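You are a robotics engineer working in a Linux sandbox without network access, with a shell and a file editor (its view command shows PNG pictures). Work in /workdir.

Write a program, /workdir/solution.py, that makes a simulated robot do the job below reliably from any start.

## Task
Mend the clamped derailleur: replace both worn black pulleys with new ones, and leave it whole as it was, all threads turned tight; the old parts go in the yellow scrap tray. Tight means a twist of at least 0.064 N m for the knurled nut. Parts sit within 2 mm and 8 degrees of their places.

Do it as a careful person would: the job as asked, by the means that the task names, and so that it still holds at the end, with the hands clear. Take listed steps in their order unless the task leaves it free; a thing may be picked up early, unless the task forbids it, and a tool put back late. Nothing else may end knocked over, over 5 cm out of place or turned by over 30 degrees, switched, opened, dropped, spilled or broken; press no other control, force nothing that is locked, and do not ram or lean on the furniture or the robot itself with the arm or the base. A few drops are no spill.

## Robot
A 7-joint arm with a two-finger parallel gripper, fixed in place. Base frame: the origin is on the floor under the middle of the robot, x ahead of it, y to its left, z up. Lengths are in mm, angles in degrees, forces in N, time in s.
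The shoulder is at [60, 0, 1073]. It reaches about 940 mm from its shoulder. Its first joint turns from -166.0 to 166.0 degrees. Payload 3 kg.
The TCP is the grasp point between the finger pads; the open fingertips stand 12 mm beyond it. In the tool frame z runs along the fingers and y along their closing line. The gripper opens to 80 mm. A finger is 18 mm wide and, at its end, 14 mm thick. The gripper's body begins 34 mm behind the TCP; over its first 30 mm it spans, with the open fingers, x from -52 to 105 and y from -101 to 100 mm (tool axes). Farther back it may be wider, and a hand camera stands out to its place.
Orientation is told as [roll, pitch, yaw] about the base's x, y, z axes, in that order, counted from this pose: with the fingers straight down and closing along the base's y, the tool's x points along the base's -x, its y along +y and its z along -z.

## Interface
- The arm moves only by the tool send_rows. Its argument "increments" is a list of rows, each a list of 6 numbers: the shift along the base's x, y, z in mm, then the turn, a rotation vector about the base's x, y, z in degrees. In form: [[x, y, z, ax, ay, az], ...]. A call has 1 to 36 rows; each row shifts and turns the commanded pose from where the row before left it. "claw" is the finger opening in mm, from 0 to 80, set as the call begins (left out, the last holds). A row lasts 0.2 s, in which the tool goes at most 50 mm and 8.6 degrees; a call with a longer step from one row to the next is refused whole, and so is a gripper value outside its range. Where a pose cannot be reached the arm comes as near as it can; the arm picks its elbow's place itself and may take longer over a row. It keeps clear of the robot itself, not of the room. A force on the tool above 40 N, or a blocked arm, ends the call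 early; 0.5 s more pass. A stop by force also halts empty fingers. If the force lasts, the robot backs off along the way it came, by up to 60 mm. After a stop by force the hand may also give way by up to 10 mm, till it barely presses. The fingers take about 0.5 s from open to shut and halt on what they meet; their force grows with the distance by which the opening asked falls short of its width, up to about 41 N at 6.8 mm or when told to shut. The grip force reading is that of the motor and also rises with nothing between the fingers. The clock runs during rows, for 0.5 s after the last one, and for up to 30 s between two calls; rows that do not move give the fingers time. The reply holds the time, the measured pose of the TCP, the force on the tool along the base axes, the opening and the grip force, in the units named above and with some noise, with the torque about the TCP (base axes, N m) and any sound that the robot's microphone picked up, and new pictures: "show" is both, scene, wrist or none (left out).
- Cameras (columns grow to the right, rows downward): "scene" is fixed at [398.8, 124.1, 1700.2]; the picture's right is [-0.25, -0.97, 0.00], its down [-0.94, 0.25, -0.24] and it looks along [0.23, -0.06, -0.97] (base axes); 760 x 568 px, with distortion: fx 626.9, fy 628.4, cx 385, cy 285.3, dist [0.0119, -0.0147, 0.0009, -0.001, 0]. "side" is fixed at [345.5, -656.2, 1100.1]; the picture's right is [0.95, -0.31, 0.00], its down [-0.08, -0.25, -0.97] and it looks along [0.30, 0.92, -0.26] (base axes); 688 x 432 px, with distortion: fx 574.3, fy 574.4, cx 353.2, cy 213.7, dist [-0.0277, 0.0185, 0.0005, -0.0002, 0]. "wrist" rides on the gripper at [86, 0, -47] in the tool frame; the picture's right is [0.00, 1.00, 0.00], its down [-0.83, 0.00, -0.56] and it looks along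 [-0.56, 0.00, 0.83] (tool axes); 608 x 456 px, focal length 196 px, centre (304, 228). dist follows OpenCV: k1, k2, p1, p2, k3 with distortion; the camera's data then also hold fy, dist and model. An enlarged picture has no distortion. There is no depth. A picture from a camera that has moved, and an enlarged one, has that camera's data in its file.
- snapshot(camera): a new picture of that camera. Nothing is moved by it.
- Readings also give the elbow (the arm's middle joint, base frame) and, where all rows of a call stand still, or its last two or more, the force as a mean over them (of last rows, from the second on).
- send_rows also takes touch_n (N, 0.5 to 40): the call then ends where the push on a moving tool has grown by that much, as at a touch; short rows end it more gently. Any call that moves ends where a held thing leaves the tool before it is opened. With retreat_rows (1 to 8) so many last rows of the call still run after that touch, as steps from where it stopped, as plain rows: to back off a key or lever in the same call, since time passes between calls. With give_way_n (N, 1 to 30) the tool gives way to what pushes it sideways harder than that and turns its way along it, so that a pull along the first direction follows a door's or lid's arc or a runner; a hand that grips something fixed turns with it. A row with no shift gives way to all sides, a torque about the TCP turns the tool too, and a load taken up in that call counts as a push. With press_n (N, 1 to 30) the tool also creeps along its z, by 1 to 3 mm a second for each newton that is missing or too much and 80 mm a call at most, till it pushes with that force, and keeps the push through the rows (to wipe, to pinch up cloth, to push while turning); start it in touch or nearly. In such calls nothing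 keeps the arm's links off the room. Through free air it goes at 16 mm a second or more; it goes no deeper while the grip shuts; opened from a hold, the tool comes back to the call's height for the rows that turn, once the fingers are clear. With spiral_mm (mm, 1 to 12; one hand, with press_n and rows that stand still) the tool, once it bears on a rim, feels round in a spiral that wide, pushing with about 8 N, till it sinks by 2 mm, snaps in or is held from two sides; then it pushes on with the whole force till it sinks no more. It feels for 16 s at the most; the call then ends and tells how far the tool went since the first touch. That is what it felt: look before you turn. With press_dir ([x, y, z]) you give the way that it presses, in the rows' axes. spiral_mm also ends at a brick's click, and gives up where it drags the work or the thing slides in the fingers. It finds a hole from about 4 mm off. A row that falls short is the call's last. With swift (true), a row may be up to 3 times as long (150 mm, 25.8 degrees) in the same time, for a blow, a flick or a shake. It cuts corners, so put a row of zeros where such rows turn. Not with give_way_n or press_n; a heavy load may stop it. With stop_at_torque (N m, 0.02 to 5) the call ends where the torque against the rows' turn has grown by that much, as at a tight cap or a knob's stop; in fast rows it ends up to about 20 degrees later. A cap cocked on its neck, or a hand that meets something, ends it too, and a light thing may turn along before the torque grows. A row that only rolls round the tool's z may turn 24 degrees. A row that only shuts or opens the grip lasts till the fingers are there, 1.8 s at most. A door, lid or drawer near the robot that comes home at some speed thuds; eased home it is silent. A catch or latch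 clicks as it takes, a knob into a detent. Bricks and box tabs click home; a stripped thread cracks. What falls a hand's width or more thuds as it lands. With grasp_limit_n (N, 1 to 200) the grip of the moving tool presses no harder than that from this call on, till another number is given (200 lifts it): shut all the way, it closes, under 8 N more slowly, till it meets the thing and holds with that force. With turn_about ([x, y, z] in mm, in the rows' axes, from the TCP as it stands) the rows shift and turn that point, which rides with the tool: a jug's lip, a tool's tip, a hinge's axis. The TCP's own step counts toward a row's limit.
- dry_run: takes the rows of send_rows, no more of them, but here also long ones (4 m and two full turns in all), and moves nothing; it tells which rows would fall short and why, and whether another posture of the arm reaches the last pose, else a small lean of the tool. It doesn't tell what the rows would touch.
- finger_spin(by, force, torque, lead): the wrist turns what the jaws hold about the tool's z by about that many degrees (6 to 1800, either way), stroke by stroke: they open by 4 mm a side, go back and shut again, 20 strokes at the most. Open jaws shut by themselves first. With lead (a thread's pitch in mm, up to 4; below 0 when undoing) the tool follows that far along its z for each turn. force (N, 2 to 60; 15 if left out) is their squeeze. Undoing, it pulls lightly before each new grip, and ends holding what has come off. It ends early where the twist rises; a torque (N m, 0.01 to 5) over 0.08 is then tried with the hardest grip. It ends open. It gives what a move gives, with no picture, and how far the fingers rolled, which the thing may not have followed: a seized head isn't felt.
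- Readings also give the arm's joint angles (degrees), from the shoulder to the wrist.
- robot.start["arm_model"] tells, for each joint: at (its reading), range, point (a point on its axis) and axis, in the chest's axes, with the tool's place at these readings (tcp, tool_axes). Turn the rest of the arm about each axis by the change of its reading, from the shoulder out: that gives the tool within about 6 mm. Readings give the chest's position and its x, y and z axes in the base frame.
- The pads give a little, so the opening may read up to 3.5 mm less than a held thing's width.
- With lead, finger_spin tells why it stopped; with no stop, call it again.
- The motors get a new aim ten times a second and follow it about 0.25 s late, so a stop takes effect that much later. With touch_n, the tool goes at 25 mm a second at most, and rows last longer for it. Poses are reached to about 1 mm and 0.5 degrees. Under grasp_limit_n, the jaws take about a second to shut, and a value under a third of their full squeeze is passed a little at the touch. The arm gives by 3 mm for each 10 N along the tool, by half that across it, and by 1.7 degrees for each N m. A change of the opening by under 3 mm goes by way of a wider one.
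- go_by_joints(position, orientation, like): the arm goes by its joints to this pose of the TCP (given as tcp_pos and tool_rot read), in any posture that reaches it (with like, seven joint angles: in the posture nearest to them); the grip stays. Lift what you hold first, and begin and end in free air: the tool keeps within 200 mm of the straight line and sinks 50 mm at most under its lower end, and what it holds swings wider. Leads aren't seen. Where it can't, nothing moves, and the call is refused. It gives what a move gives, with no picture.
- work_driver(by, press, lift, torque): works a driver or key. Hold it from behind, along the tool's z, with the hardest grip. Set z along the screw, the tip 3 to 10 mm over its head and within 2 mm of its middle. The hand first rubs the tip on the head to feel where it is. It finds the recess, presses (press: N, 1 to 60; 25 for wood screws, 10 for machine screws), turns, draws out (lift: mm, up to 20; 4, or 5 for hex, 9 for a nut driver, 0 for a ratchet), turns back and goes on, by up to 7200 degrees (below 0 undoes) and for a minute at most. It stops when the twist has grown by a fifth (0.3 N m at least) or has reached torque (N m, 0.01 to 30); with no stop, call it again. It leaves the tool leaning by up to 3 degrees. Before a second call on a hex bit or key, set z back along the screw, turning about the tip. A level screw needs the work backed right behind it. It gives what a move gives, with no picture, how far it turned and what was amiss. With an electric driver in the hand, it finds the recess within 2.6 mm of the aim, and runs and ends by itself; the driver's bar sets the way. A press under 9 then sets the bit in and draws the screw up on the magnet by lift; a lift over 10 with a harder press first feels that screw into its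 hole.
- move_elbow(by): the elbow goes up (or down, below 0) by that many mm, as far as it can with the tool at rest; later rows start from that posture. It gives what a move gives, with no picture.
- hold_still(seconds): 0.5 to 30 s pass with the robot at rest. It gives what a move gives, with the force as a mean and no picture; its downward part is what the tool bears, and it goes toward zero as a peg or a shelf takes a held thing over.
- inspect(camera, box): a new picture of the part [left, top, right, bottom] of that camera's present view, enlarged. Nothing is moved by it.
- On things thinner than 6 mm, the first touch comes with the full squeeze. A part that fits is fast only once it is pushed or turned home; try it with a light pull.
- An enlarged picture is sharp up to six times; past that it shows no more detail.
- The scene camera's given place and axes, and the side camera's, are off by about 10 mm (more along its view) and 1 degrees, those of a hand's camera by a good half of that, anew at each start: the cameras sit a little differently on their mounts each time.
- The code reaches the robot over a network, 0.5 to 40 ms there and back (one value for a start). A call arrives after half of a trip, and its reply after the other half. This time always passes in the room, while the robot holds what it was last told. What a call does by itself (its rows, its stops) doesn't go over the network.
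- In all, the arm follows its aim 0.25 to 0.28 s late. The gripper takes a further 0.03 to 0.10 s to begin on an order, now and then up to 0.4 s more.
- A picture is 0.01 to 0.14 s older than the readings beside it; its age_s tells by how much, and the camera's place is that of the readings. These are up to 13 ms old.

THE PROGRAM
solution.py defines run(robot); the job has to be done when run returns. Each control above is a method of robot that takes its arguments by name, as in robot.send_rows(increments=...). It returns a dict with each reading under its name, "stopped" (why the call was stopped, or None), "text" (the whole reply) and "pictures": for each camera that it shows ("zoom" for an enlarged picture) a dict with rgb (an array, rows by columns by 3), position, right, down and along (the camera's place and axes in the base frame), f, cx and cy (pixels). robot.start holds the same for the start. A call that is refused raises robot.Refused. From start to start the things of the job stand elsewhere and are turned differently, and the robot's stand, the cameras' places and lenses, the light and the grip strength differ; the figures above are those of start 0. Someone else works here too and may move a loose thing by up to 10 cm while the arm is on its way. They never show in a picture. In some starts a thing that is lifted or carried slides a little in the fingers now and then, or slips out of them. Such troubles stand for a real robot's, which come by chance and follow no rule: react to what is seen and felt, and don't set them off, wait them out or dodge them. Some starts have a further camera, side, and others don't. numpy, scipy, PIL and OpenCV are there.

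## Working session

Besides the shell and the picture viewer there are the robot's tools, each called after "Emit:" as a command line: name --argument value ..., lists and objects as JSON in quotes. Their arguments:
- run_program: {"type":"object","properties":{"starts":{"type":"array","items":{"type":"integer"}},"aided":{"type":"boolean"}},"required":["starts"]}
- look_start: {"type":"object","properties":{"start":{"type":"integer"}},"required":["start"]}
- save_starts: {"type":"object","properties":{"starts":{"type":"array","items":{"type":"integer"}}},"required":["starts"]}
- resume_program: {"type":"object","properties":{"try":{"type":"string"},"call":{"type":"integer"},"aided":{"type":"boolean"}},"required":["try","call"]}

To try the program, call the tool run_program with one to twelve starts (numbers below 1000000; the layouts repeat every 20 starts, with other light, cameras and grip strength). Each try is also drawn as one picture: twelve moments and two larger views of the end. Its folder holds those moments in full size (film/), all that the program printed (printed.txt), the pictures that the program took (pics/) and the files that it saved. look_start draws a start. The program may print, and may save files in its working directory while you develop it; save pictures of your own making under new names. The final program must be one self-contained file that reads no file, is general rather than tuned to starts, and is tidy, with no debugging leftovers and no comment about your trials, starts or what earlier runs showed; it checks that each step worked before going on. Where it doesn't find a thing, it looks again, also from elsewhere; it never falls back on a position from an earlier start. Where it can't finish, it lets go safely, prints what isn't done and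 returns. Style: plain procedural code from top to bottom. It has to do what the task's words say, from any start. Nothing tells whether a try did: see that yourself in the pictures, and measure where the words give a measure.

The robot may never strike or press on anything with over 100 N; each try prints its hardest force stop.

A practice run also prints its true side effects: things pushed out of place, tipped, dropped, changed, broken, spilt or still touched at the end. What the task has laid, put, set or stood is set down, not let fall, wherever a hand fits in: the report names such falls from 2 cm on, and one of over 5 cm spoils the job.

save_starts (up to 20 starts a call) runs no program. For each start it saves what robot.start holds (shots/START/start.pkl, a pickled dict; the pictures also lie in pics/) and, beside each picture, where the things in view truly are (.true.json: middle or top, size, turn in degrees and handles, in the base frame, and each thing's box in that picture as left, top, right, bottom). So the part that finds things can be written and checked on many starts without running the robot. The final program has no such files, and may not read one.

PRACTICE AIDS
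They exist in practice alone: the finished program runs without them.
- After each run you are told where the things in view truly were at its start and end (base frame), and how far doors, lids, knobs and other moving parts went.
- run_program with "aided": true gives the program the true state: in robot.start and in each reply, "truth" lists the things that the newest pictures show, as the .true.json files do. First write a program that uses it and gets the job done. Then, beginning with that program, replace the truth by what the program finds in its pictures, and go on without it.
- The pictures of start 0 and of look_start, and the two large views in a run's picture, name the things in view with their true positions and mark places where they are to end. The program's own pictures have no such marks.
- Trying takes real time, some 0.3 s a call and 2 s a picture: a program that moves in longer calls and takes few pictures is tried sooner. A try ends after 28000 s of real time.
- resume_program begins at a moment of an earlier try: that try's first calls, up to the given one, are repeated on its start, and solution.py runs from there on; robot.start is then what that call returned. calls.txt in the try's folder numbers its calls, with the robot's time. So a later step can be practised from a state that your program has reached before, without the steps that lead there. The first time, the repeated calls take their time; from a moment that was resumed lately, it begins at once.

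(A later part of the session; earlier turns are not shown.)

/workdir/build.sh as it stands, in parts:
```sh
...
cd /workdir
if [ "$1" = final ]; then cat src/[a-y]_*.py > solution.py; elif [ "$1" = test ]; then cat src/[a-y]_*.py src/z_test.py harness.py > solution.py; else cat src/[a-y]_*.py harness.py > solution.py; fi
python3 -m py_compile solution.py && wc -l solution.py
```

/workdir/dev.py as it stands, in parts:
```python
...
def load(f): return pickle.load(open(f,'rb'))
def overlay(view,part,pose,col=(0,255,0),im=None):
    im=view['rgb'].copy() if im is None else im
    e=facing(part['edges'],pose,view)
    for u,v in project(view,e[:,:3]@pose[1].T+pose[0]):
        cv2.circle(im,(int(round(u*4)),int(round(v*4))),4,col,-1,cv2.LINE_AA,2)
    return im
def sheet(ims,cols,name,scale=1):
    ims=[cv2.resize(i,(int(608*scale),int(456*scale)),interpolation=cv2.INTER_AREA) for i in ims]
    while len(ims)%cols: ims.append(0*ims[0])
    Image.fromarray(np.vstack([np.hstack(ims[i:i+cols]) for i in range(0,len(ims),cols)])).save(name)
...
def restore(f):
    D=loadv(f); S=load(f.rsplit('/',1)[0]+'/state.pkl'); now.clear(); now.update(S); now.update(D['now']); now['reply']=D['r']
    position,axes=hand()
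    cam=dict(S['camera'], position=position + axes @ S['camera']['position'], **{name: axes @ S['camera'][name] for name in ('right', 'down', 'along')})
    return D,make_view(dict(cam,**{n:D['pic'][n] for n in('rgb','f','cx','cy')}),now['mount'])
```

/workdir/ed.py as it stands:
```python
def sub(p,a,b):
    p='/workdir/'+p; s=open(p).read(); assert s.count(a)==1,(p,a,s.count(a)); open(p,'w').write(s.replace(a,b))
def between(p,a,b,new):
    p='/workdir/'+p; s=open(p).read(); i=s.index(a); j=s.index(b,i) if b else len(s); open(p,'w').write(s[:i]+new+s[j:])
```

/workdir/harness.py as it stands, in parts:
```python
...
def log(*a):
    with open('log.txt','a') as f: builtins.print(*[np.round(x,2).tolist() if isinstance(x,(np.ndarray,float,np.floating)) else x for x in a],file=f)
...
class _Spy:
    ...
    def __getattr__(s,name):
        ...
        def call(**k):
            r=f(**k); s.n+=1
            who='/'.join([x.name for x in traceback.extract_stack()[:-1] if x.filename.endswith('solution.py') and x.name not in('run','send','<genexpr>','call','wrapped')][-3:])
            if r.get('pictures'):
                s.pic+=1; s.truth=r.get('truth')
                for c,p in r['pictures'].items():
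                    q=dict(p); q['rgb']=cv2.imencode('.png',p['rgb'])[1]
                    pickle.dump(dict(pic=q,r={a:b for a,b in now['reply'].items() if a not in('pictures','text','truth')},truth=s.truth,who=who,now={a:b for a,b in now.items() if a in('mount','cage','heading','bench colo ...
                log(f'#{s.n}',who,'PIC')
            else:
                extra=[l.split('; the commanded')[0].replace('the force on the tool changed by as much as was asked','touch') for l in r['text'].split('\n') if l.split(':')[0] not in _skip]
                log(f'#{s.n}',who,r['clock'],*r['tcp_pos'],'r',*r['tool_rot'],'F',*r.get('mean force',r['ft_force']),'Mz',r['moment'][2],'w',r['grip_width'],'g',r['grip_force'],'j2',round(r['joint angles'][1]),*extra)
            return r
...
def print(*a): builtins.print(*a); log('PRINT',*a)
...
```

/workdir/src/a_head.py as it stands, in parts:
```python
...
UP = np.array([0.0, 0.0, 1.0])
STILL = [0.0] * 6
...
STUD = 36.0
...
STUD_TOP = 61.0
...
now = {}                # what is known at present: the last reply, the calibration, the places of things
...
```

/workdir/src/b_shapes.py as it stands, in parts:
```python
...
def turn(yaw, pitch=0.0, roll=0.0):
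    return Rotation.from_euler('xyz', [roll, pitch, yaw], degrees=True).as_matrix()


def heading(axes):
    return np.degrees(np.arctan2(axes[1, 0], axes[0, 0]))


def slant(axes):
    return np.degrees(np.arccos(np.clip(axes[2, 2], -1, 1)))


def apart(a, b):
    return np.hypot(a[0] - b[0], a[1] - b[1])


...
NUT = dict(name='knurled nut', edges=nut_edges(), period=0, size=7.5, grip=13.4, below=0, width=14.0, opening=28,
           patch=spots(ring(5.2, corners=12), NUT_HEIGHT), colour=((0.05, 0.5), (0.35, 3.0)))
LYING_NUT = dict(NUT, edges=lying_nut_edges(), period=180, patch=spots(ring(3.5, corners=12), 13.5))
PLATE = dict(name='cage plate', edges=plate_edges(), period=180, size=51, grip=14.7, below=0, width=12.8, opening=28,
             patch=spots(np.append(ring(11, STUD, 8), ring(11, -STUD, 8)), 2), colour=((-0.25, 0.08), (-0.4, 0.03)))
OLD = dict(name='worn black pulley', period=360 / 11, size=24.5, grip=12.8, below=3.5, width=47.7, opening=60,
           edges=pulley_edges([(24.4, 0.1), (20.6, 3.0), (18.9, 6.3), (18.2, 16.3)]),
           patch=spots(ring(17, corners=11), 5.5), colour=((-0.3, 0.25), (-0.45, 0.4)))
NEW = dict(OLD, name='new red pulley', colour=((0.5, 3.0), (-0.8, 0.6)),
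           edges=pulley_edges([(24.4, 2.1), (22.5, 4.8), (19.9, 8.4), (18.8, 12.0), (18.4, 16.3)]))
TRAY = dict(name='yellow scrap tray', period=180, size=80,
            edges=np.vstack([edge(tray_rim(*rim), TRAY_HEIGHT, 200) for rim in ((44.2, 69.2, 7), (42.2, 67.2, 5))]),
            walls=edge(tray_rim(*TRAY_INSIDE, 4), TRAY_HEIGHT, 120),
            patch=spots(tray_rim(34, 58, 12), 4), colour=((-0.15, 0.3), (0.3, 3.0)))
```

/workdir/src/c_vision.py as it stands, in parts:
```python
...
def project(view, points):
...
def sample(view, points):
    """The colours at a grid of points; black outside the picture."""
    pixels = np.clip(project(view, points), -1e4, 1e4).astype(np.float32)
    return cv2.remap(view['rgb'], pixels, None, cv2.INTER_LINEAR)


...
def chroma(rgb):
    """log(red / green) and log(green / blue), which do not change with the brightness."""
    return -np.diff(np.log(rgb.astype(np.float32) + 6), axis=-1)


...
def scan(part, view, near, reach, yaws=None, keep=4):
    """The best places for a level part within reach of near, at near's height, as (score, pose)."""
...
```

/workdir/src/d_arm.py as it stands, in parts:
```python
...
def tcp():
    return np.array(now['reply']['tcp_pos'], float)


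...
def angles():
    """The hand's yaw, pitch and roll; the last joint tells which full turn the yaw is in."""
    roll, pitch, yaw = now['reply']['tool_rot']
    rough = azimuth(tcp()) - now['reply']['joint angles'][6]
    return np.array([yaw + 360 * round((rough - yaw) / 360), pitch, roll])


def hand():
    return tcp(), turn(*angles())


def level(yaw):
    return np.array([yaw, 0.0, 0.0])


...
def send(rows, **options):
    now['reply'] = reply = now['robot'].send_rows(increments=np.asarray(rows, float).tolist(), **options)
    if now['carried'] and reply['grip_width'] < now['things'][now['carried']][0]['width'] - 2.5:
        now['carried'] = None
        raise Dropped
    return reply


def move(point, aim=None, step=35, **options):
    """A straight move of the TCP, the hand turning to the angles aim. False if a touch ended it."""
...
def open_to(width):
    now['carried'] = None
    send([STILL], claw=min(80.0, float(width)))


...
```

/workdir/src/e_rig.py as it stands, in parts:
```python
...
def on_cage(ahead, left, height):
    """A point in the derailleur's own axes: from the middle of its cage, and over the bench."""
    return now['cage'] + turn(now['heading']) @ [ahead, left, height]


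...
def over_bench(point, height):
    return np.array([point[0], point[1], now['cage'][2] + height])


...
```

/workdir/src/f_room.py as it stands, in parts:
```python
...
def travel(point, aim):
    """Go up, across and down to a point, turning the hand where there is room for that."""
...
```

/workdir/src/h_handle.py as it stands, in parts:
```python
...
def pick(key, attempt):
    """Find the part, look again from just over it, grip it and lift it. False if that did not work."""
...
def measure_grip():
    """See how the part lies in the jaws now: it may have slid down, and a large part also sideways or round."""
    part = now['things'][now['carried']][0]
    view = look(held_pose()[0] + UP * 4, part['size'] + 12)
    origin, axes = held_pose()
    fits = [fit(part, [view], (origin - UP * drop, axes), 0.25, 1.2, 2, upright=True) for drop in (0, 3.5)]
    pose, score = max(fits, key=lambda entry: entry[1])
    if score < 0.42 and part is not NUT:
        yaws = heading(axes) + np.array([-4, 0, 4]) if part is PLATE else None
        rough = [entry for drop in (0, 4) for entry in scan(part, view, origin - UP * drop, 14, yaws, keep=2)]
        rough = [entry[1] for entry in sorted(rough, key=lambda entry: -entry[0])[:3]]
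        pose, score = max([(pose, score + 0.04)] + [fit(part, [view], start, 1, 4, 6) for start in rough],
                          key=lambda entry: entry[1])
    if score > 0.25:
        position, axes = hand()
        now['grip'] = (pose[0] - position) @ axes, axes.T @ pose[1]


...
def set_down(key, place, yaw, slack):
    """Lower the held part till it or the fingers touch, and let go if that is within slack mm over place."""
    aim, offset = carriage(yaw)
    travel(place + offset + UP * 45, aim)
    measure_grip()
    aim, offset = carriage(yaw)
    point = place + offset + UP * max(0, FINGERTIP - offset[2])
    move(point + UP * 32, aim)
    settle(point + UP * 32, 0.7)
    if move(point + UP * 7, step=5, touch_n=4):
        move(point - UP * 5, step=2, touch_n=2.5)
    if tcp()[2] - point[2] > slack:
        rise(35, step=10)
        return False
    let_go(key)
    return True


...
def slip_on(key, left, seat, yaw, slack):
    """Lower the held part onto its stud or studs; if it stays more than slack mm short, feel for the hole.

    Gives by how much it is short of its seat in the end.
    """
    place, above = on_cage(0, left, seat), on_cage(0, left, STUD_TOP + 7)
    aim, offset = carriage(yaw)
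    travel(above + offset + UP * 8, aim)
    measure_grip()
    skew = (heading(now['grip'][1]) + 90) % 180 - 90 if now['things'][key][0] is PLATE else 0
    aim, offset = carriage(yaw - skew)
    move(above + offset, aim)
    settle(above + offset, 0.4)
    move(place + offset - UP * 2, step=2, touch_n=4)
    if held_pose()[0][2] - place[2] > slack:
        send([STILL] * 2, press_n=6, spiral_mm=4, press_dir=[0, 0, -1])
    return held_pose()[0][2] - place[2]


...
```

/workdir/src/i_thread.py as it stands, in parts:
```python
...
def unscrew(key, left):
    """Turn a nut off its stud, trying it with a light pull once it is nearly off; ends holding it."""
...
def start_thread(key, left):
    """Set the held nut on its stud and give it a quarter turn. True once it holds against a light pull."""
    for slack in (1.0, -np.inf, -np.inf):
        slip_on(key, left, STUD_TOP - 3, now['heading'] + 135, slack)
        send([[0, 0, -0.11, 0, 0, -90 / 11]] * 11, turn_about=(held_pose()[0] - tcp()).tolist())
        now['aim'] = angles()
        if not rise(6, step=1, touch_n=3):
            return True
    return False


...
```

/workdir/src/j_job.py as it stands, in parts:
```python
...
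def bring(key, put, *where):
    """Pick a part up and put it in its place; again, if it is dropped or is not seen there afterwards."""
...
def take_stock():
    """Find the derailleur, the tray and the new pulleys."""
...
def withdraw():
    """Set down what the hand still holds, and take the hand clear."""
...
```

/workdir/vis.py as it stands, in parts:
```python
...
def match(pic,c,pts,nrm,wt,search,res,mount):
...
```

```bash
cd /workdir && cat > ev.py <<'EOF'
import sys,re,glob,numpy as np
lim=float(sys.argv[2]) if len(sys.argv)>2 else 9
for d in sorted(glob.glob(f'/workdir/runs/{sys.argv[1]}*')):
    L=open(d+'/log.txt').read().split('\n'); out=[]; last=''
    for l in L:
        m=re.match(r'#(\d+) (\S+) ([\d.]+) (\S+) (\S+) (\S+) r (\S+) (\S+) (\S+) F (\S+) (\S+) (\S+) Mz (\S+) w (\S+) g (\S+) j2 (\S+)(.*)',l)
        if m:
            last=m[1]; F=np.array([float(m[i]) for i in(10,11,12)]); x=m[17].strip()
            usual=any(k in m[2] for k in('feel_nut_top','screw_on/strokes','start_thread/rise')) or ('set_down/move' in m[2] or 'slip_on/move' in m[2]) and 'touch' in x
            if np.linalg.norm(F)>(lim+8 if 'strokes' in m[2] or 'feel' in m[2] else lim) or (x and not usual) or 'limit' in x:
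                out.append(f"#{m[1]} {m[2]} ({m[4]},{m[5]},{m[6]}) y{m[9]} F{F.round().astype(int).tolist()} w{m[14]} {x[:70]}")
        elif l.startswith('PRINT') and 'Done' not in l: out.append(f'#{last} '+l[:90])
        elif re.match(r'    (sits .* False|start_thread .* False)',l): out.append(f'#{last}'+l[:90])
        elif l.startswith('    measure_grip'):
            v=[float(x) for x in re.findall(r'-?[\d.]+',l)]
            if abs(v[0])>2 or max(abs(v[3]),abs(v[4]))>2.5 or v[2]<-16: out.append(f'#{last}'+l)
    print(d.split('/')[-1],L[-2][:12]); [print('  ',o) for o in out]
EOF
python3 ev.py 015; grep -n -E "tray|PRINT" runs/015_start0/log.txt | cut -c1-150 | head -20
```

```text
015_start0 cpu 52.57
   #310 PRINT Stopped: the yellow scrap tray was not found. Not done: scrap the worn pulleys; fit 
015_start13 cpu 61.25
   #105 set_down/settle/move (467.2,291.7,785.2) y90.0 F[0, 0, 0] w0.0 stopped in row 1: the held thing left the tool
   #105 PRINT The knurled nut slipped out of the fingers; looking for it.
   #122 PRINT The knurled nut slipped out of the fingers; looking for it.
015_start18 cpu 55.02
015_start5 cpu 56.5
   #207    measure_grip [-1.03, 0.06, -18.61] [-1.73, -0.58, -0.26]
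   #320 bring/mount/slip_on (667.6,231.1,792.5) y89.8 F[-1, 0, 3] w47.9 the tool went since the first touch: [-1.3, -0.1, -17.3] stopped in ro
   #354 bring/mount/slip_on (668.3,158.9,792.6) y-90.1 F[1, 1, 4] w47.4 the tool went since the first touch: [0.7, 0.6, 0.1] stopped in row 2:
   #381 bring/pick (454.2,164.6,755.0) y90.0 F[-1, 0, 5] w17.6 stopped in row 1: the force on the tool passed its limit at 40 N (the 
   #407    measure_grip [-0.13, 0.04, -17.21] [-0.07, -0.34, -0.25]
   #415 bring/mount/slip_on (668.7,195.4,808.2) y89.7 F[0, 1, 5] w12.5 the tool went since the first touch: [0.5, 0.7, -2.0] stopped in row 2
90:    survey ('plate', [668.0, 95.0, 791.0]) ('left nut', [668.0, 131.0, 793.0]) ('left old', [668.0, 131.0, 783.0]) ('right nut', [668.0, 59.0, 793.
94:    fit yellow scrap tray 1 [638.46, 224.84, 743.87] yaw 84.84 slant 2.27 score 0.72 TRUE [639.0, 226.0, 756.0] yaw -5.0 tilt 2
317:    fit yellow scrap tray 1 [638.98, 224.67, 743.93] yaw 84.65 slant 2.87 score 0.74 TRUE [639.0, 226.0, 756.0] yaw -5.0 tilt 2
318:    tray_spot [636.48, 198.02, 749.27] -65.35
371:    fit yellow scrap tray 1 [638.85, 196.42, 737.3] yaw 84.04 slant 8.6 score 0.35 TRUE [640.0, 224.0, 756.0] yaw -7.0 tilt 2
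375:    fit yellow scrap tray 1 [636.52, 188.35, 746.43] yaw 83.08 slant 4.28 score 0.29 TRUE [640.0, 224.0, 756.0] yaw -7.0 tilt 2
380:    fit yellow scrap tray 1 [642.02, 225.71, 746.16] yaw 82.66 slant 1.41 score 0.76 TRUE [640.0, 224.0, 756.0] yaw -7.0 tilt 2
406:PRINT Stopped: the yellow scrap tray was not found. Not done: scrap the worn pulleys; fit the new pulleys; put the plate back; screw the nuts on a
```

```bash
cd /workdir && sed -n '318,335p;366,384p' runs/015_start0/log.txt | cut -c1-130; echo; grep -E "^#(20[0-9]|21[0-4]|37[0-9]|38[0-9]) |plate" runs/015_start5/log.txt | sed -n '1,200p' | grep -v -E "PIC|/look " | cut -c1-140 | sed -n '3,42p'
```

```text
    tray_spot [636.48, 198.02, 749.27] -65.35
#236 set_down/travel/move 348.7 637.2 197.7 832.5 r 0.0 0.2 89.8 F 0.5 -0.6 -0.4 Mz 0.0 w 47.7 g 41.3 j2 34
#237 set_down/travel/move 353.1 636.8 196.4 832.3 r -0.1 0.0 -65.4 F 1.2 -0.2 0.2 Mz 0.02 w 47.6 g 40.9 j2 30
#238 set_down/travel/move 354.0 636.6 197.3 804.9 r -0.1 0.0 -65.3 F 0.4 -0.1 0.1 Mz 0.0 w 47.6 g 40.9 j2 34
#239 set_down/measure_grip/look 354.8 636.6 197.2 805.2 r -0.1 0.0 -65.3 F 0.08 0.04 -0.09 Mz -0.01 w 47.6 g 40.7 j2 34
#240 set_down/measure_grip/look PIC
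    fit worn black pulley 1 [636.2, 197.92, 795.77] yaw -130.54 slant 1.48 score 0.46 TRUE [636.0, 198.0, 799.0] yaw 115.0 tilt 1
    fit worn black pulley 1 [636.22, 197.88, 795.75] yaw -130.54 slant 1.49 score 0.46 TRUE [636.0, 198.0, 799.0] yaw 115.0 tilt 1
    measure_grip [-0.78, -0.05, -9.45] [-0.57, -1.27, -65.24]
#241 scrap/set_down/move 356.1 636.9 197.5 793.8 r -0.1 0.0 -65.3 F 0.4 -0.8 -0.2 Mz 0.0 w 47.6 g 40.3 j2 35
#242 scrap/set_down/move 358.0 637.4 198.3 767.0 r 0.3 -0.3 -65.3 F -0.4 0.1 0.2 Mz 0.02 w 47.6 g 40.9 j2 39
#243 scrap/set_down/move 359.7 637.1 195.7 761.4 r 0.1 0.4 -65.3 F -0.4 -0.1 -0.5 Mz 0.0 w 47.6 g 40.4 j2 39 stopped in row 6: tou
#244 set_down/let_go/open_to 360.7 638.0 196.8 763.0 r 0.2 0.4 -65.3 F 0.36 0.56 2.78 Mz 0.01 w 54.4 g 0.0 j2 39
#245 let_go/rise/move 361.8 636.8 196.7 791.2 r -0.2 0.0 -65.8 F 0.7 -0.2 0.6 Mz 0.0 w 54.6 g 0.0 j2 36
#246 travel/rise/move 362.9 636.0 197.2 831.1 r 0.1 -0.3 -65.3 F -0.5 -1.0 -0.1 Mz 0.0 w 54.6 g 0.1 j2 30
#247 hover/travel/move 363.8 637.2 196.7 833.2 r -0.3 0.0 -65.3 F -0.1 0.5 -0.4 Mz -0.04 w 54.6 g 0.1 j2 30
#248 find/look_closely/look 364.6 637.2 196.7 833.1 r -0.3 0.0 -65.3 F -0.1 -0.14 0.03 Mz 0.01 w 54.6 g 0.1 j2 30
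#249 find/look_closely/look PIC
#275 scrap/find/look 393.7 635.0 208.5 930.0 r 0.3 0.2 -89.8 F 0.07 0.29 0.0 Mz -0.01 w 47.6 g 40.7 j2 20
#276 scrap/find/look PIC
#277 hover/travel/move 396.3 600.6 208.3 931.1 r -0.1 -0.1 -90.4 F -0.1 -0.4 -0.1 Mz 0.02 w 47.6 g 40.8 j2 16
#278 scrap/find/look 397.1 600.9 208.3 931.1 r -0.2 -0.1 -90.4 F 0.03 0.21 -0.24 Mz 0.01 w 47.6 g 41.0 j2 16
#279 scrap/find/look PIC
    fit yellow scrap tray 1 [638.85, 196.42, 737.3] yaw 84.04 slant 8.6 score 0.35 TRUE [640.0, 224.0, 756.0] yaw -7.0 tilt 2
#280 hover/travel/move 400.2 638.8 196.5 897.4 r 0.0 0.2 -90.0 F 0.2 -1.2 -0.4 Mz -0.02 w 47.6 g 41.4 j2 24
#281 find/look_closely/look 401.0 638.3 197.0 897.4 r 0.0 0.0 -90.0 F 0.0 -0.02 -0.37 Mz 0.03 w 47.6 g 41.0 j2 24
#282 find/look_closely/look PIC
    fit yellow scrap tray 1 [636.52, 188.35, 746.43] yaw 83.08 slant 4.28 score 0.29 TRUE [640.0, 224.0, 756.0] yaw -7.0 tilt 2
#283 travel/rise/move 403.0 639.4 197.3 930.0 r 0.0 0.0 -90.0 F -0.2 0.3 1.2 Mz 0.03 w 47.6 g 40.9 j2 21
#284 hover/travel/move 404.5 720.8 208.0 929.1 r 0.0 0.0 -90.1 F -0.6 0.3 0.7 Mz -0.02 w 47.6 g 40.8 j2 34
#285 scrap/find/look 405.3 720.7 208.3 929.0 r 0.0 0.0 -90.0 F 0.49 -0.09 -0.12 Mz -0.01 w 47.6 g 40.8 j2 34
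#286 scrap/find/look PIC
    fit yellow scrap tray 1 [642.02, 225.71, 746.16] yaw 82.66 slant 1.41 score 0.76 TRUE [640.0, 224.0, 756.0] yaw -7.0 tilt 2
#287 hover/travel/move 408.7 639.0 209.0 907.4 r -0.2 0.1 -90.5 F 0.0 0.0 -0.2 Mz 0.0 w 47.6 g 40.9 j2 24
#288 find/look_closely/look 409.5 639.0 209.0 907.1 r -0.3 0.1 -90.5 F 0.12 -0.26 0.03 Mz -0.01 w 47.6 g 41.2 j2 24
#289 find/look_closely/look PIC
#290 travel/rise/move 411.0 638.3 209.1 929.5 r 0.3 0.1 -90.0 F -0.6 0.0 -0.8 Mz -0.02 w 47.6 g 41.3 j2 21

    fit cage plate 1 [651.55, 180.91, 791.81] yaw 95.41 slant 4.31 score 0.18 TRUE [668.0, 195.0, 795.0] yaw -90.0 tilt 0
    fit cage plate 2 [667.84, 195.32, 791.43] yaw 89.85 slant 0.68 score 0.76 TRUE [668.0, 195.0, 795.0] yaw -90.0 tilt 0
    fit cage plate 1 [667.75, 195.39, 791.39] yaw 89.74 slant 0.48 score 0.77 TRUE [668.0, 195.0, 795.0] yaw -90.0 tilt 0
#200 pick/settle/move 300.0 667.4 195.5 806.6 r -0.2 0.1 90.2 F 0.9 0.7 0.8 Mz 0.0 w 28.0 g 0.1 j2 39
#201 pick/settle/move 300.7 667.4 195.2 805.5 r 0.3 0.0 89.6 F 0.3 -0.2 0.3 Mz 0.01 w 28.0 g 0.0 j2 40
#202 pick/settle/move 301.4 667.8 196.4 805.8 r -0.2 0.1 90.2 F -0.7 -0.3 0.4 Mz 0.01 w 28.0 g 0.0 j2 40
#203 bring/pick 302.4 667.8 196.4 805.8 r -0.2 0.1 90.1 F -0.01 -0.19 -0.07 Mz -0.03 w 12.7 g 40.9 j2 40
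#204 bring/pick/move 304.3 668.3 195.8 829.6 r -0.2 0.1 89.7 F 0.1 0.1 -0.5 Mz -0.01 w 12.7 g 41.3 j2 37
#205 set_down/travel/move 307.5 454.0 164.2 832.5 r 0.0 -0.1 89.6 F -0.6 -1.2 -0.9 Mz 0.0 w 12.7 g 41.6 j2 10
#206 set_down/travel/move 308.4 452.3 168.1 799.5 r 0.1 0.0 90.1 F 0.2 0.0 -0.2 Mz -0.01 w 12.7 g 41.5 j2 17
    fit cage plate 1 [452.22, 167.11, 780.69] yaw 89.83 slant 1.33 score 0.43 TRUE [452.0, 167.0, 784.0] yaw -90.0 tilt 1
    fit cage plate 1 [452.21, 167.17, 780.59] yaw 89.84 slant 1.73 score 0.43 TRUE [452.0, 167.0, 784.0] yaw -90.0 tilt 1
#209 park/set_down/move 310.3 454.3 165.0 791.3 r 1.8 0.5 90.1 F -0.7 0.6 -0.9 Mz 0.01 w 12.7 g 40.7 j2 18
#210 set_down/settle/move 311.0 455.0 167.2 791.0 r 1.8 0.5 89.7 F -1.0 0.4 -0.1 Mz -0.01 w 12.7 g 40.5 j2 19
#211 set_down/settle/move 311.8 454.8 166.6 789.9 r 1.8 0.5 89.6 F 0.6 0.0 -0.9 Mz -0.01 w 12.7 g 41.1 j2 19
#212 park/set_down/move 313.3 455.9 166.9 767.2 r 1.9 1.0 90.2 F -0.5 1.4 -0.3 Mz -0.01 w 12.7 g 41.0 j2 23
#213 park/set_down/move 315.1 454.7 165.7 758.8 r 1.4 0.7 90.1 F -0.7 -0.1 -0.8 Mz 0.0 w 12.7 g 41.0 j2 24 stopped in row 7: touch
#214 set_down/let_go/open_to 316.0 454.7 165.8 758.8 r 1.4 0.7 89.6 F -0.14 0.25 -0.2 Mz -0.01 w 19.4 g 0.0 j2 24
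    fit cage plate 1 [454.32, 165.45, 739.69] yaw 89.68 slant 0.62 score 0.75 TRUE [454.0, 165.0, 744.0] yaw -90.0 tilt 0
    fit cage plate 1 [454.44, 164.64, 740.41] yaw 89.73 slant 0.63 score 0.74 TRUE [454.0, 165.0, 744.0] yaw -90.0 tilt 0
    fit cage plate 2 [454.42, 164.83, 740.62] yaw 89.73 slant 0.41 score 0.73 TRUE [454.0, 165.0, 744.0] yaw -90.0 tilt 0
    fit cage plate 1 [454.46, 164.97, 740.66] yaw 89.73 slant 0.17 score 0.75 TRUE [454.0, 165.0, 744.0] yaw -90.0 tilt 0
#372 bring/pick/move 492.8 456.0 164.6 772.9 r 0.1 0.1 89.8 F -0.9 -0.4 0.1 Mz 0.0 w 27.2 g 0.1 j2 21
#373 pick/settle/move 493.5 453.8 165.2 774.1 r 0.1 0.1 89.8 F 0.1 -0.4 0.1 Mz 0.0 w 27.2 g 0.1 j2 20
#374 pick/settle/move 494.2 454.6 164.0 773.0 r 0.1 0.0 89.8 F 0.3 -0.1 0.1 Mz -0.01 w 27.2 g 0.0 j2 21
#375 pick/settle/move 495.0 454.8 164.8 773.1 r 0.1 0.1 89.8 F 0.5 0.3 0.3 Mz 0.01 w 27.2 g 0.1 j2 21
#376 bring/pick/move 496.5 453.0 164.7 755.6 r -0.1 -0.4 89.8 F 0.1 0.6 0.4 Mz 0.01 w 27.2 g 0.2 j2 24
#377 pick/settle/move 497.2 453.7 164.4 754.0 r 0.1 0.1 89.2 F 0.7 -1.0 -0.1 Mz -0.02 w 27.2 g 0.0 j2 24
#378 pick/settle/move 498.0 454.8 165.4 755.4 r -0.2 0.1 90.1 F -0.8 0.4 -0.5 Mz -0.01 w 27.2 g 0.0 j2 24
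#379 pick/settle/move 498.7 454.4 164.2 755.5 r -0.2 0.1 89.5 F 0.3 -0.6 0.3 Mz 0.02 w 27.2 g 0.1 j2 24
#380 pick/settle/move 499.4 454.2 164.5 754.5 r 0.3 0.0 90.0 F 0.0 0.7 0.7 Mz 0.01 w 27.2 g 0.0 j2 24
#381 bring/pick 500.2 454.2 164.6 755.0 r 0.2 0.0 90.0 F -0.98 -0.3 4.53 Mz 0.01 w 17.6 g 0.1 j2 24 stopped in row 1: the force on the tool 
#382 bring/pick/open_to 500.9 454.1 164.5 754.9 r 0.2 0.0 90.0 F -0.17 -0.14 -0.1 Mz 0.02 w 28.2 g 0.1 j2 24
#383 bring/pick/move 501.9 454.6 164.5 792.8 r 0.2 -0.1 90.1 F -0.4 -0.2 0.3 Mz -0.02 w 28.2 g 0.1 j2 17
#384 travel/rise/move 503.2 454.0 164.5 842.7 r 0.2 -0.1 89.5 F -0.7 0.7 -0.2 Mz -0.03 w 28.2 g 0.1 j2 8
#385 hover/travel/move 504.1 455.6 165.8 842.5 r -0.3 0.1 89.5 F 0.2 -0.6 0.7 Mz 0.02 w 28.2 g 0.0 j2 8
    fit cage plate 1 [454.18, 165.49, 739.7] yaw 89.9 slant 0.48 score 0.75 TRUE [454.0, 165.0, 744.0] yaw -90.0 tilt 0
#388 bring/pick/open_to 506.6 455.6 165.6 842.6 r -0.3 0.1 89.5 F 0.0 0.02 -0.11 Mz -0.01 w 24.4 g 0.1 j2 8
#389 pick/travel/move 507.5 453.2 165.5 832.9 r -0.3 0.1 90.0 F -1.3 -0.5 0.0 Mz 0.01 w 24.4 g 0.0 j2 9
    fit cage plate 2 [454.14, 165.16, 740.59] yaw 89.9 slant 0.26 score 0.75 TRUE [454.0, 165.0, 744.0] yaw -90.0 tilt 0
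```

```bash
cd /workdir && cat > t24.py <<'EOF'
from dev import *
ims=[]
for n in (273,276,289):
    D,view=restore(f'runs/015_start0/v{n:04d}.pkl')
    near=np.array([639,224.7,743.9])
    r=scan(TRAY,view,near,25)
    for s,p in r[:2]:
        c=np.median(chroma(sample(view, [TRAY['patch'] @ p[1].T + p[0]]))[0], 0) - now['bench colour']
        print(n,round(float(s),2),p[0].round(),round(heading(p[1])),c.round(2))
    ims.append(overlay(view,TRAY,r[0][1]))
sheet(ims,3,'pics/m12.png',.7)
EOF
grep -n PIC runs/015_start0/log.txt | sed -n '28,34p'; python3 t24.py
```

```text
345:#256 bring/pick/look PIC
363:#272 find/look_closely/look PIC
367:#276 scrap/find/look PIC
370:#279 scrap/find/look PIC
374:#282 find/look_closely/look PIC
379:#286 scrap/find/look PIC
383:#289 find/look_closely/look PICTraceback (most recent call last):
  File "/workdir/t24.py", line 4, in <module>
    D,view=restore(f'runs/015_start0/v{n:04d}.pkl')
           ~~~~~~~^^^^^^^^^^^^^^^^^^^^^^^^^^^^^^^^^
  File "/workdir/dev.py", line 21, in restore
    D=loadv(f); S=load(f.rsplit('/',1)[0]+'/state.pkl'); now.clear(); now.update(S); now.update(D['now']); now['reply']=D['r']
  File "/workdir/dev.py", line 19, in loadv
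    D=load(f); D['pic']['rgb']=cv2.imdecode(D['pic']['rgb'],cv2.IMREAD_UNCHANGED); return D
  File "/workdir/dev.py", line 5, in load
    def load(f): return pickle.load(open(f,'rb'))
                                    ~~~~^^^^^^^^
FileNotFoundError: [Errno 2] No such file or directory: 'runs/015_start0/v0273.pkl'
```

View /workdir/pics/m12.png

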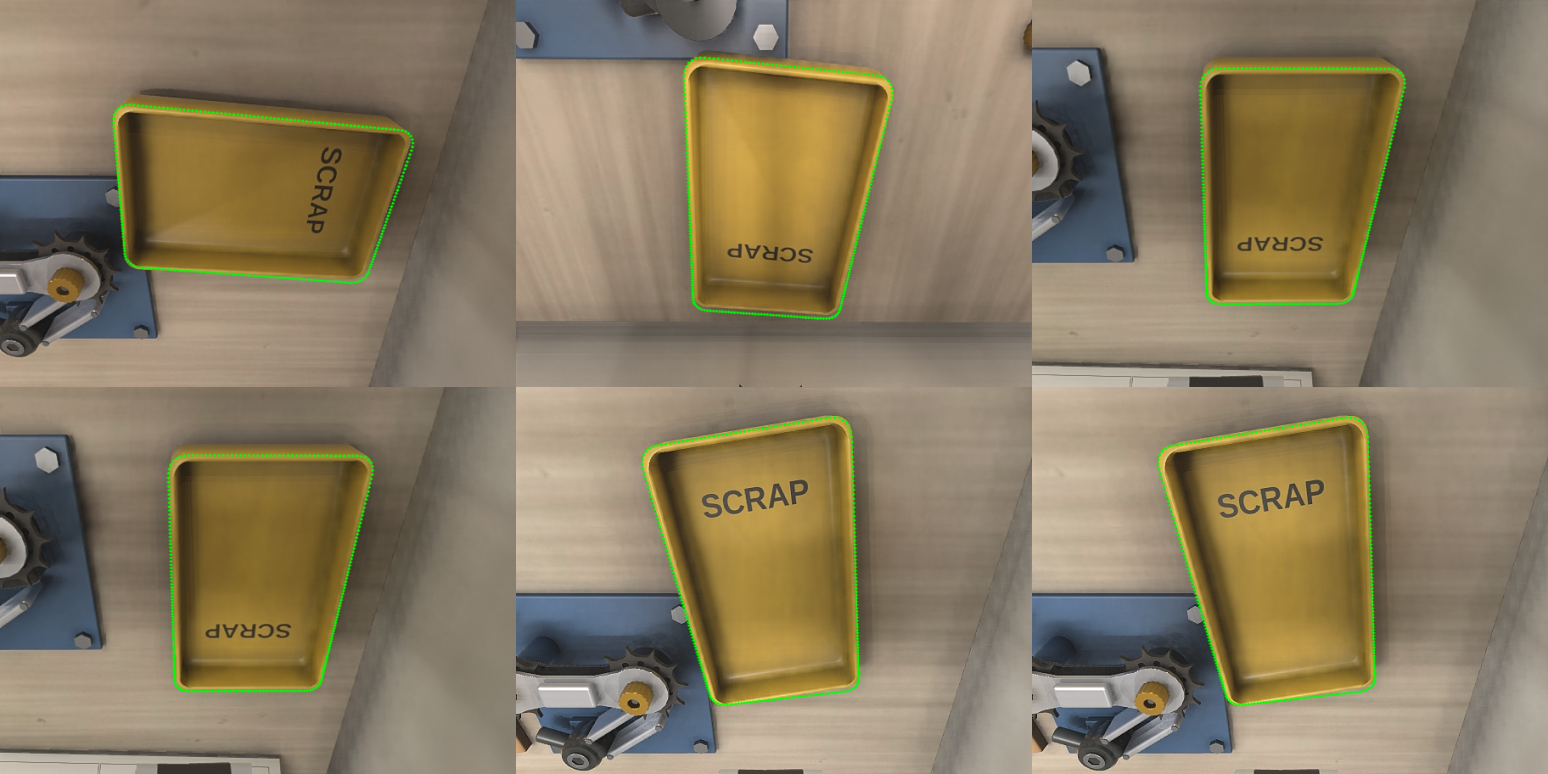

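```bash
cd /workdir && sed -i 's/273,276/272,276/' t24.py && python3 t24.py
```

```text
272 0.75 [640. 226. 744.] 83 [0.06 0.27]
272 0.26 [614. 202. 744.] 174 [0.03 0.1 ]
276 0.77 [640. 226. 744.] 83 [0.06 0.26]
276 0.25 [614. 202. 744.] 174 [0.02 0.09]
289 0.75 [640. 226. 744.] 83 [0.07 0.27]
289 0.26 [614. 203. 744.] 172 [0.03 0.09]
```

View /workdir/pics/m12.png

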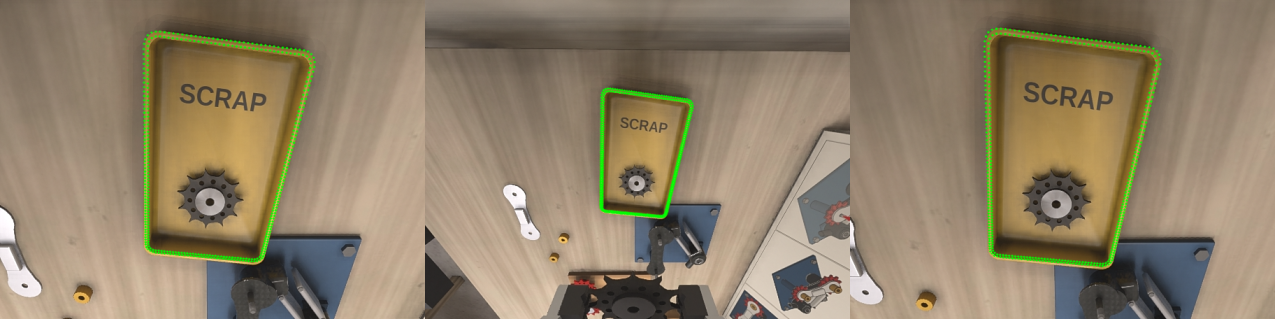

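```bash
cd /workdir && cat > t25.py <<'EOF'
from dev import *
import collections
out=collections.defaultdict(list)
P={p['name']:p for p in(NUT,PLATE,OLD,NEW,TRAY)}
for d in sorted(glob.glob('runs/01[25]_*'))+sys.argv[1:]:
    for f in sorted(glob.glob(d+'/v*.pkl')):
        D=load(f)
        if 'find/look' not in D['who'] or 'bench colour' not in D['now']: continue
        D,view=restore(f)
        for t in D['truth'] or []:
            if t['name'] in P and 'centre' in t and t['tilt']<6:
                part=P[t['name']]; pos=np.array(t['centre'])-UP*t['size'][2]/2
                if part is TRAY and 'closely' not in D['who'] and apart(pos,tcp())>100: continue
                if part is not TRAY and (apart(pos,tcp())>(15 if 'closely' in D['who'] else 110) or 780<pos[2]<785): continue
                if pos[2]>tcp()[2]-30: continue
                R=turn(t['yaw']+(90 if part is TRAY else 0))
                px=project(view,pos)
                if not(30<px[0]<578 and 30<px[1]<426): continue
                c=np.median(chroma(sample(view, [part['patch'] @ R.T + pos]))[0], 0) - now['bench colour']
                out[t['name']].append(c)
for k,v in out.items():
    v=np.array(v); print(k,len(v),np.percentile(v[:,0],[0,5,50,95,100]).round(2),np.percentile(v[:,1],[0,5,50,95,100]).round(2),P[k]['colour'])
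EOF
python3 t25.py
```

```text
yellow scrap tray 82 [-0.2  -0.08  0.1   0.13  0.15] [-0.24 -0.12  0.53  0.67  0.71] ((-0.15, 0.3), (0.3, 3.0))
knurled nut 40 [-0.09  0.09  0.17  0.18  0.19] [0.51 0.61 0.68 0.71 0.72] ((0.05, 0.5), (0.35, 3.0))
cage plate 30 [-0.1  -0.09 -0.07 -0.06 -0.06] [-0.15 -0.14 -0.12 -0.11 -0.11] ((-0.25, 0.08), (-0.4, 0.03))
worn black pulley 21 [-0.05 -0.05 -0.03 -0.02 -0.02] [-0.09 -0.09 -0.06 -0.04 -0.04] ((-0.3, 0.25), (-0.45, 0.4))
new red pulley 10 [0.97 1.01 1.13 1.21 1.22] [-0.04 -0.04 -0.01  0.03  0.04] ((0.5, 3.0), (-0.8, 0.6))
```

```bash
cd /workdir && python3 - <<'EOF'
from ed import *
sub('src/b_shapes.py',"colour=((0.05, 0.5), (0.35, 3.0)))","colour=((-0.2, 0.5), (0.25, 3.0)))")
sub('src/b_shapes.py',"colour=((-0.25, 0.08), (-0.4, 0.03)))","colour=((-0.3, 0.12), (-0.45, 0.1)))")
sub('src/b_shapes.py',"colour=((-0.3, 0.25), (-0.45, 0.4)))","colour=((-0.3, 0.3), (-0.45, 0.4)))")
sub('src/b_shapes.py',"colour=((0.5, 3.0), (-0.8, 0.6)),","colour=((0.35, 3.0), (-0.8, 0.6)),")
sub('src/b_shapes.py',"colour=((-0.15, 0.3), (0.3, 3.0)))","colour=((-0.2, 0.35), (0.1, 3.0)))")
sub('src/b_shapes.py',"grip=14.7","grip=15.2")
sub('src/d_arm.py',"reply['grip_width'] < now['things'][now['carried']][0]['width'] - 2.5:","reply['grip_width'] < 4:")
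sub('src/h_handle.py','''    """See how the part lies in the jaws now: it may have slid down, and a large part also sideways or round."""
''','''    """See how the part lies in the jaws now: it may have slid down, and a large part also sideways or round.

    False if it is not held about as it was taken.
    """
''')
sub('src/h_handle.py','''    if score > 0.25:
        position, axes = hand()
        now['grip'] = (pose[0] - position) @ axes, axes.T @ pose[1]
''','''    if score < 0.25 or slant(pose[1]) > 15 or abs(now['reply']['grip_width'] - part['width']) > 2.5:
        return False
    position, axes = hand()
    now['grip'] = (pose[0] - position) @ axes, axes.T @ pose[1]
    return True
''')
sub('src/h_handle.py','''    travel(place + offset + UP * 45, aim)
    measure_grip()
''','''    travel(place + offset + UP * 45, aim)
    if not measure_grip():
        slack = 18
''')
sub('src/h_handle.py','''    travel(above + offset + UP * 8, aim)
    measure_grip()
''','''    travel(above + offset + UP * 8, aim)
    if not measure_grip():
        return np.inf
''')
sub('src/i_thread.py','''        slip_on(key, left, STUD_TOP - 3, now['heading'] + 135, slack)
''','''        if slip_on(key, left, STUD_TOP - 3, now['heading'] + 135, slack) > 8:
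            continue
''')
sub('harness.py',"'j2',round(r['joint angles'][1]),*extra)","'j2',round(r['joint angles'][1]),*extra,'|',*(np.sum(k['increments'],0)[:3] if 'increments' in k else []))")
sub('ev.py',"x=m[17].strip()","x=m[17].split('|')[0].strip()")
EOF
cat > src/z_test.py <<'EOF'
def run(robot):
    now.clear()
    now.update(robot=robot, reply=robot.start, mount=np.zeros(6), things={}, carried=None)
    now['aim'] = angles()
    take_stock()
    key = 'left nut'
    unscrew(key, STUD)
    for trial, (ahead, left, yaw) in enumerate(((-150, 0, 90), (-170, 40, 20), (-160, -20, 150), (-130, 30, 60))):
        log('PRINT trial', trial)
        try:
            if not now['carried'] and not pick(key, 0):
                continue
            travel(on_cage(ahead, left, 70), level(now['heading'] + yaw))
            move(on_cage(ahead, left, 45), [now['heading'] + yaw, 55, 0])
            open_to(28); send([STILL] * 8)
            move(on_cage(ahead, left, 90), level(now['heading'] + yaw))
            now['things'][key] = NUT, (over_bench(tcp(), 0), np.eye(3))
            bring(key, park)
        except Dropped:
            open_to(28)
        except Failed as e:
            log('PRINT', e)
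    withdraw()
EOF
./build.sh test
```

```text
1179 solution.py
```

Emit:
run_program --starts '[2,7]' --aided true

```text
start 2: the program ran to its end; ended at 329 s after 293 calls; force stops 0; side effects: none; picture: runs/016_start2/film.png
truly, at the start (base frame, mm): cage plate middle [618.0, 145.0, 795.0], turned -90.0 degrees; new red pulley middle [557.0, 38.0, 762.0], turned -89.0 degrees; new red pulley middle [557.0, -37.0, 762.0], turned -89.0 degrees; knurled nut middle [618.0, 181.0, 798.0], turned -90.0 degrees; knurled nut middle [618.0, 109.0, 798.0], turned -90.0 degrees; worn black pulley middle [618.0, 181.0, 787.0], turned -90.0 degrees; worn black pulley middle [618.0, 109.0, 787.0], turned -90.0 degrees; yellow scrap tray top [523.0, 165.0, 747.0], turned 126.0 degrees; yellow scrap tray middle [522.0, 165.0, 756.0], turned 126.0 degrees; peg board middle [607.0, 1.0, 751.0], turned -89.0 degrees; shiny fourteen-tooth sprocket middle [558.0, -140.0, 777.0], turned -90.0 degrees; shiny eighteen-tooth sprocket middle [606.0, -140.0, 785.0], turned -90.0 degrees; shiny twenty-five-tooth sprocket middle [655.0, -140.0, 799.0], turned -90.0 degrees
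truly, at the end (base frame, mm): cage plate middle [618.0, 145.0, 795.0], turned -90.0 degrees; new red pulley middle [557.0, 38.0, 762.0], turned -89.0 degrees; new red pulley middle [557.0, -37.0, 762.0], turned -89.0 degrees; knurled nut middle [492.0, 172.0, 753.0], turned -176.0 degrees; knurled nut middle [618.0, 109.0, 798.0], turned -90.0 degrees; worn black pulley middle [618.0, 181.0, 787.0], turned -90.0 degrees; worn black pulley middle [618.0, 109.0, 787.0], turned -90.0 degrees; yellow scrap tray top [526.0, 156.0, 748.0], turned 130.0 degrees; yellow scrap tray middle [526.0, 156.0, 757.0], turned 130.0 degrees; peg board middle [607.0, 1.0, 751.0], turned -89.0 degrees; shiny fourteen-tooth sprocket middle [558.0, -140.0, 777.0], turned -90.0 degrees; shiny eighteen-tooth sprocket middle [606.0, -140.0, 785.0], turned -90.0 degrees; shiny twenty-five-tooth sprocket middle [655.0, -140.0, 799.0], turned -90.0 degrees; slotted block middle [653.0, -140.0, 751.0], turned -90.0 degrees; shiny twenty-two-tooth sprocket middle [702.0, -140.0, 793.0], turned -90.0 degrees; shiny thirty-two-tooth sprocket middle [751.0, -140.0, 813.0], turned -90.0 degrees

start 7: the program ran to its end; ended at 523 s after 442 calls; force stops 1, the hardest at 41 N; side effects: none; picture: runs/016_start7/film.png
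truly, at the start (base frame, mm): cage plate middle [618.0, 195.0, 795.0], turned -90.0 degrees; new red pulley middle [570.0, 84.0, 762.0], turned -94.0 degrees; new red pulley middle [564.0, 8.0, 762.0], turned -94.0 degrees; knurled nut middle [618.0, 231.0, 798.0], turned -90.0 degrees; knurled nut middle [618.0, 159.0, 798.0], turned -90.0 degrees; worn black pulley middle [618.0, 231.0, 787.0], turned -90.0 degrees; worn black pulley middle [618.0, 159.0, 787.0], turned -90.0 degrees; yellow scrap tray top [530.0, 242.0, 744.0], turned 8.0 degrees; yellow scrap tray middle [530.0, 242.0, 753.0], turned 8.0 degrees; peg board middle [617.0, 42.0, 751.0], turned -94.0 degrees; shiny fourteen-tooth sprocket middle [558.0, -90.0, 777.0], turned -90.0 degrees; shiny eighteen-tooth sprocket middle [606.0, -90.0, 785.0], turned -90.0 degrees
truly, at the end (base frame, mm): cage plate middle [618.0, 195.0, 795.0], turned -90.0 degrees; new red pulley middle [571.0, 84.0, 762.0], turned -94.0 degrees; new red pulley middle [540.0, -3.0, 756.0], turned -96.0 degrees; knurled nut middle [526.0, 28.0, 748.0], turned -71.0 degrees; knurled nut middle [618.0, 159.0, 798.0], turned -90.0 degrees; worn black pulley middle [618.0, 231.0, 787.0], turned -90.0 degrees; worn black pulley middle [618.0, 159.0, 787.0], turned -90.0 degrees; yellow scrap tray top [533.0, 245.0, 744.0], turned 5.0 degrees; shiny fourteen-tooth sprocket middle [558.0, -90.0, 777.0], turned -90.0 degrees; shiny eighteen-tooth sprocket middle [606.0, -90.0, 785.0], turned -90.0 degrees; peg board middle [618.0, 42.0, 751.0], turned -94.0 degrees; shiny twenty-five-tooth sprocket middle [655.0, -90.0, 799.0], turned -90.0 degrees; slotted block middle [653.0, -90.0, 751.0], turned -90.0 degrees; shiny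 twenty-two-tooth sprocket middle [702.0, -90.0, 793.0], turned -90.0 degrees; shiny thirty-two-tooth sprocket middle [751.0, -90.0, 813.0], turned -90.0 degrees; sprocket spacer middle [557.0, -212.0, 767.0], turned -90.0 degrees
```

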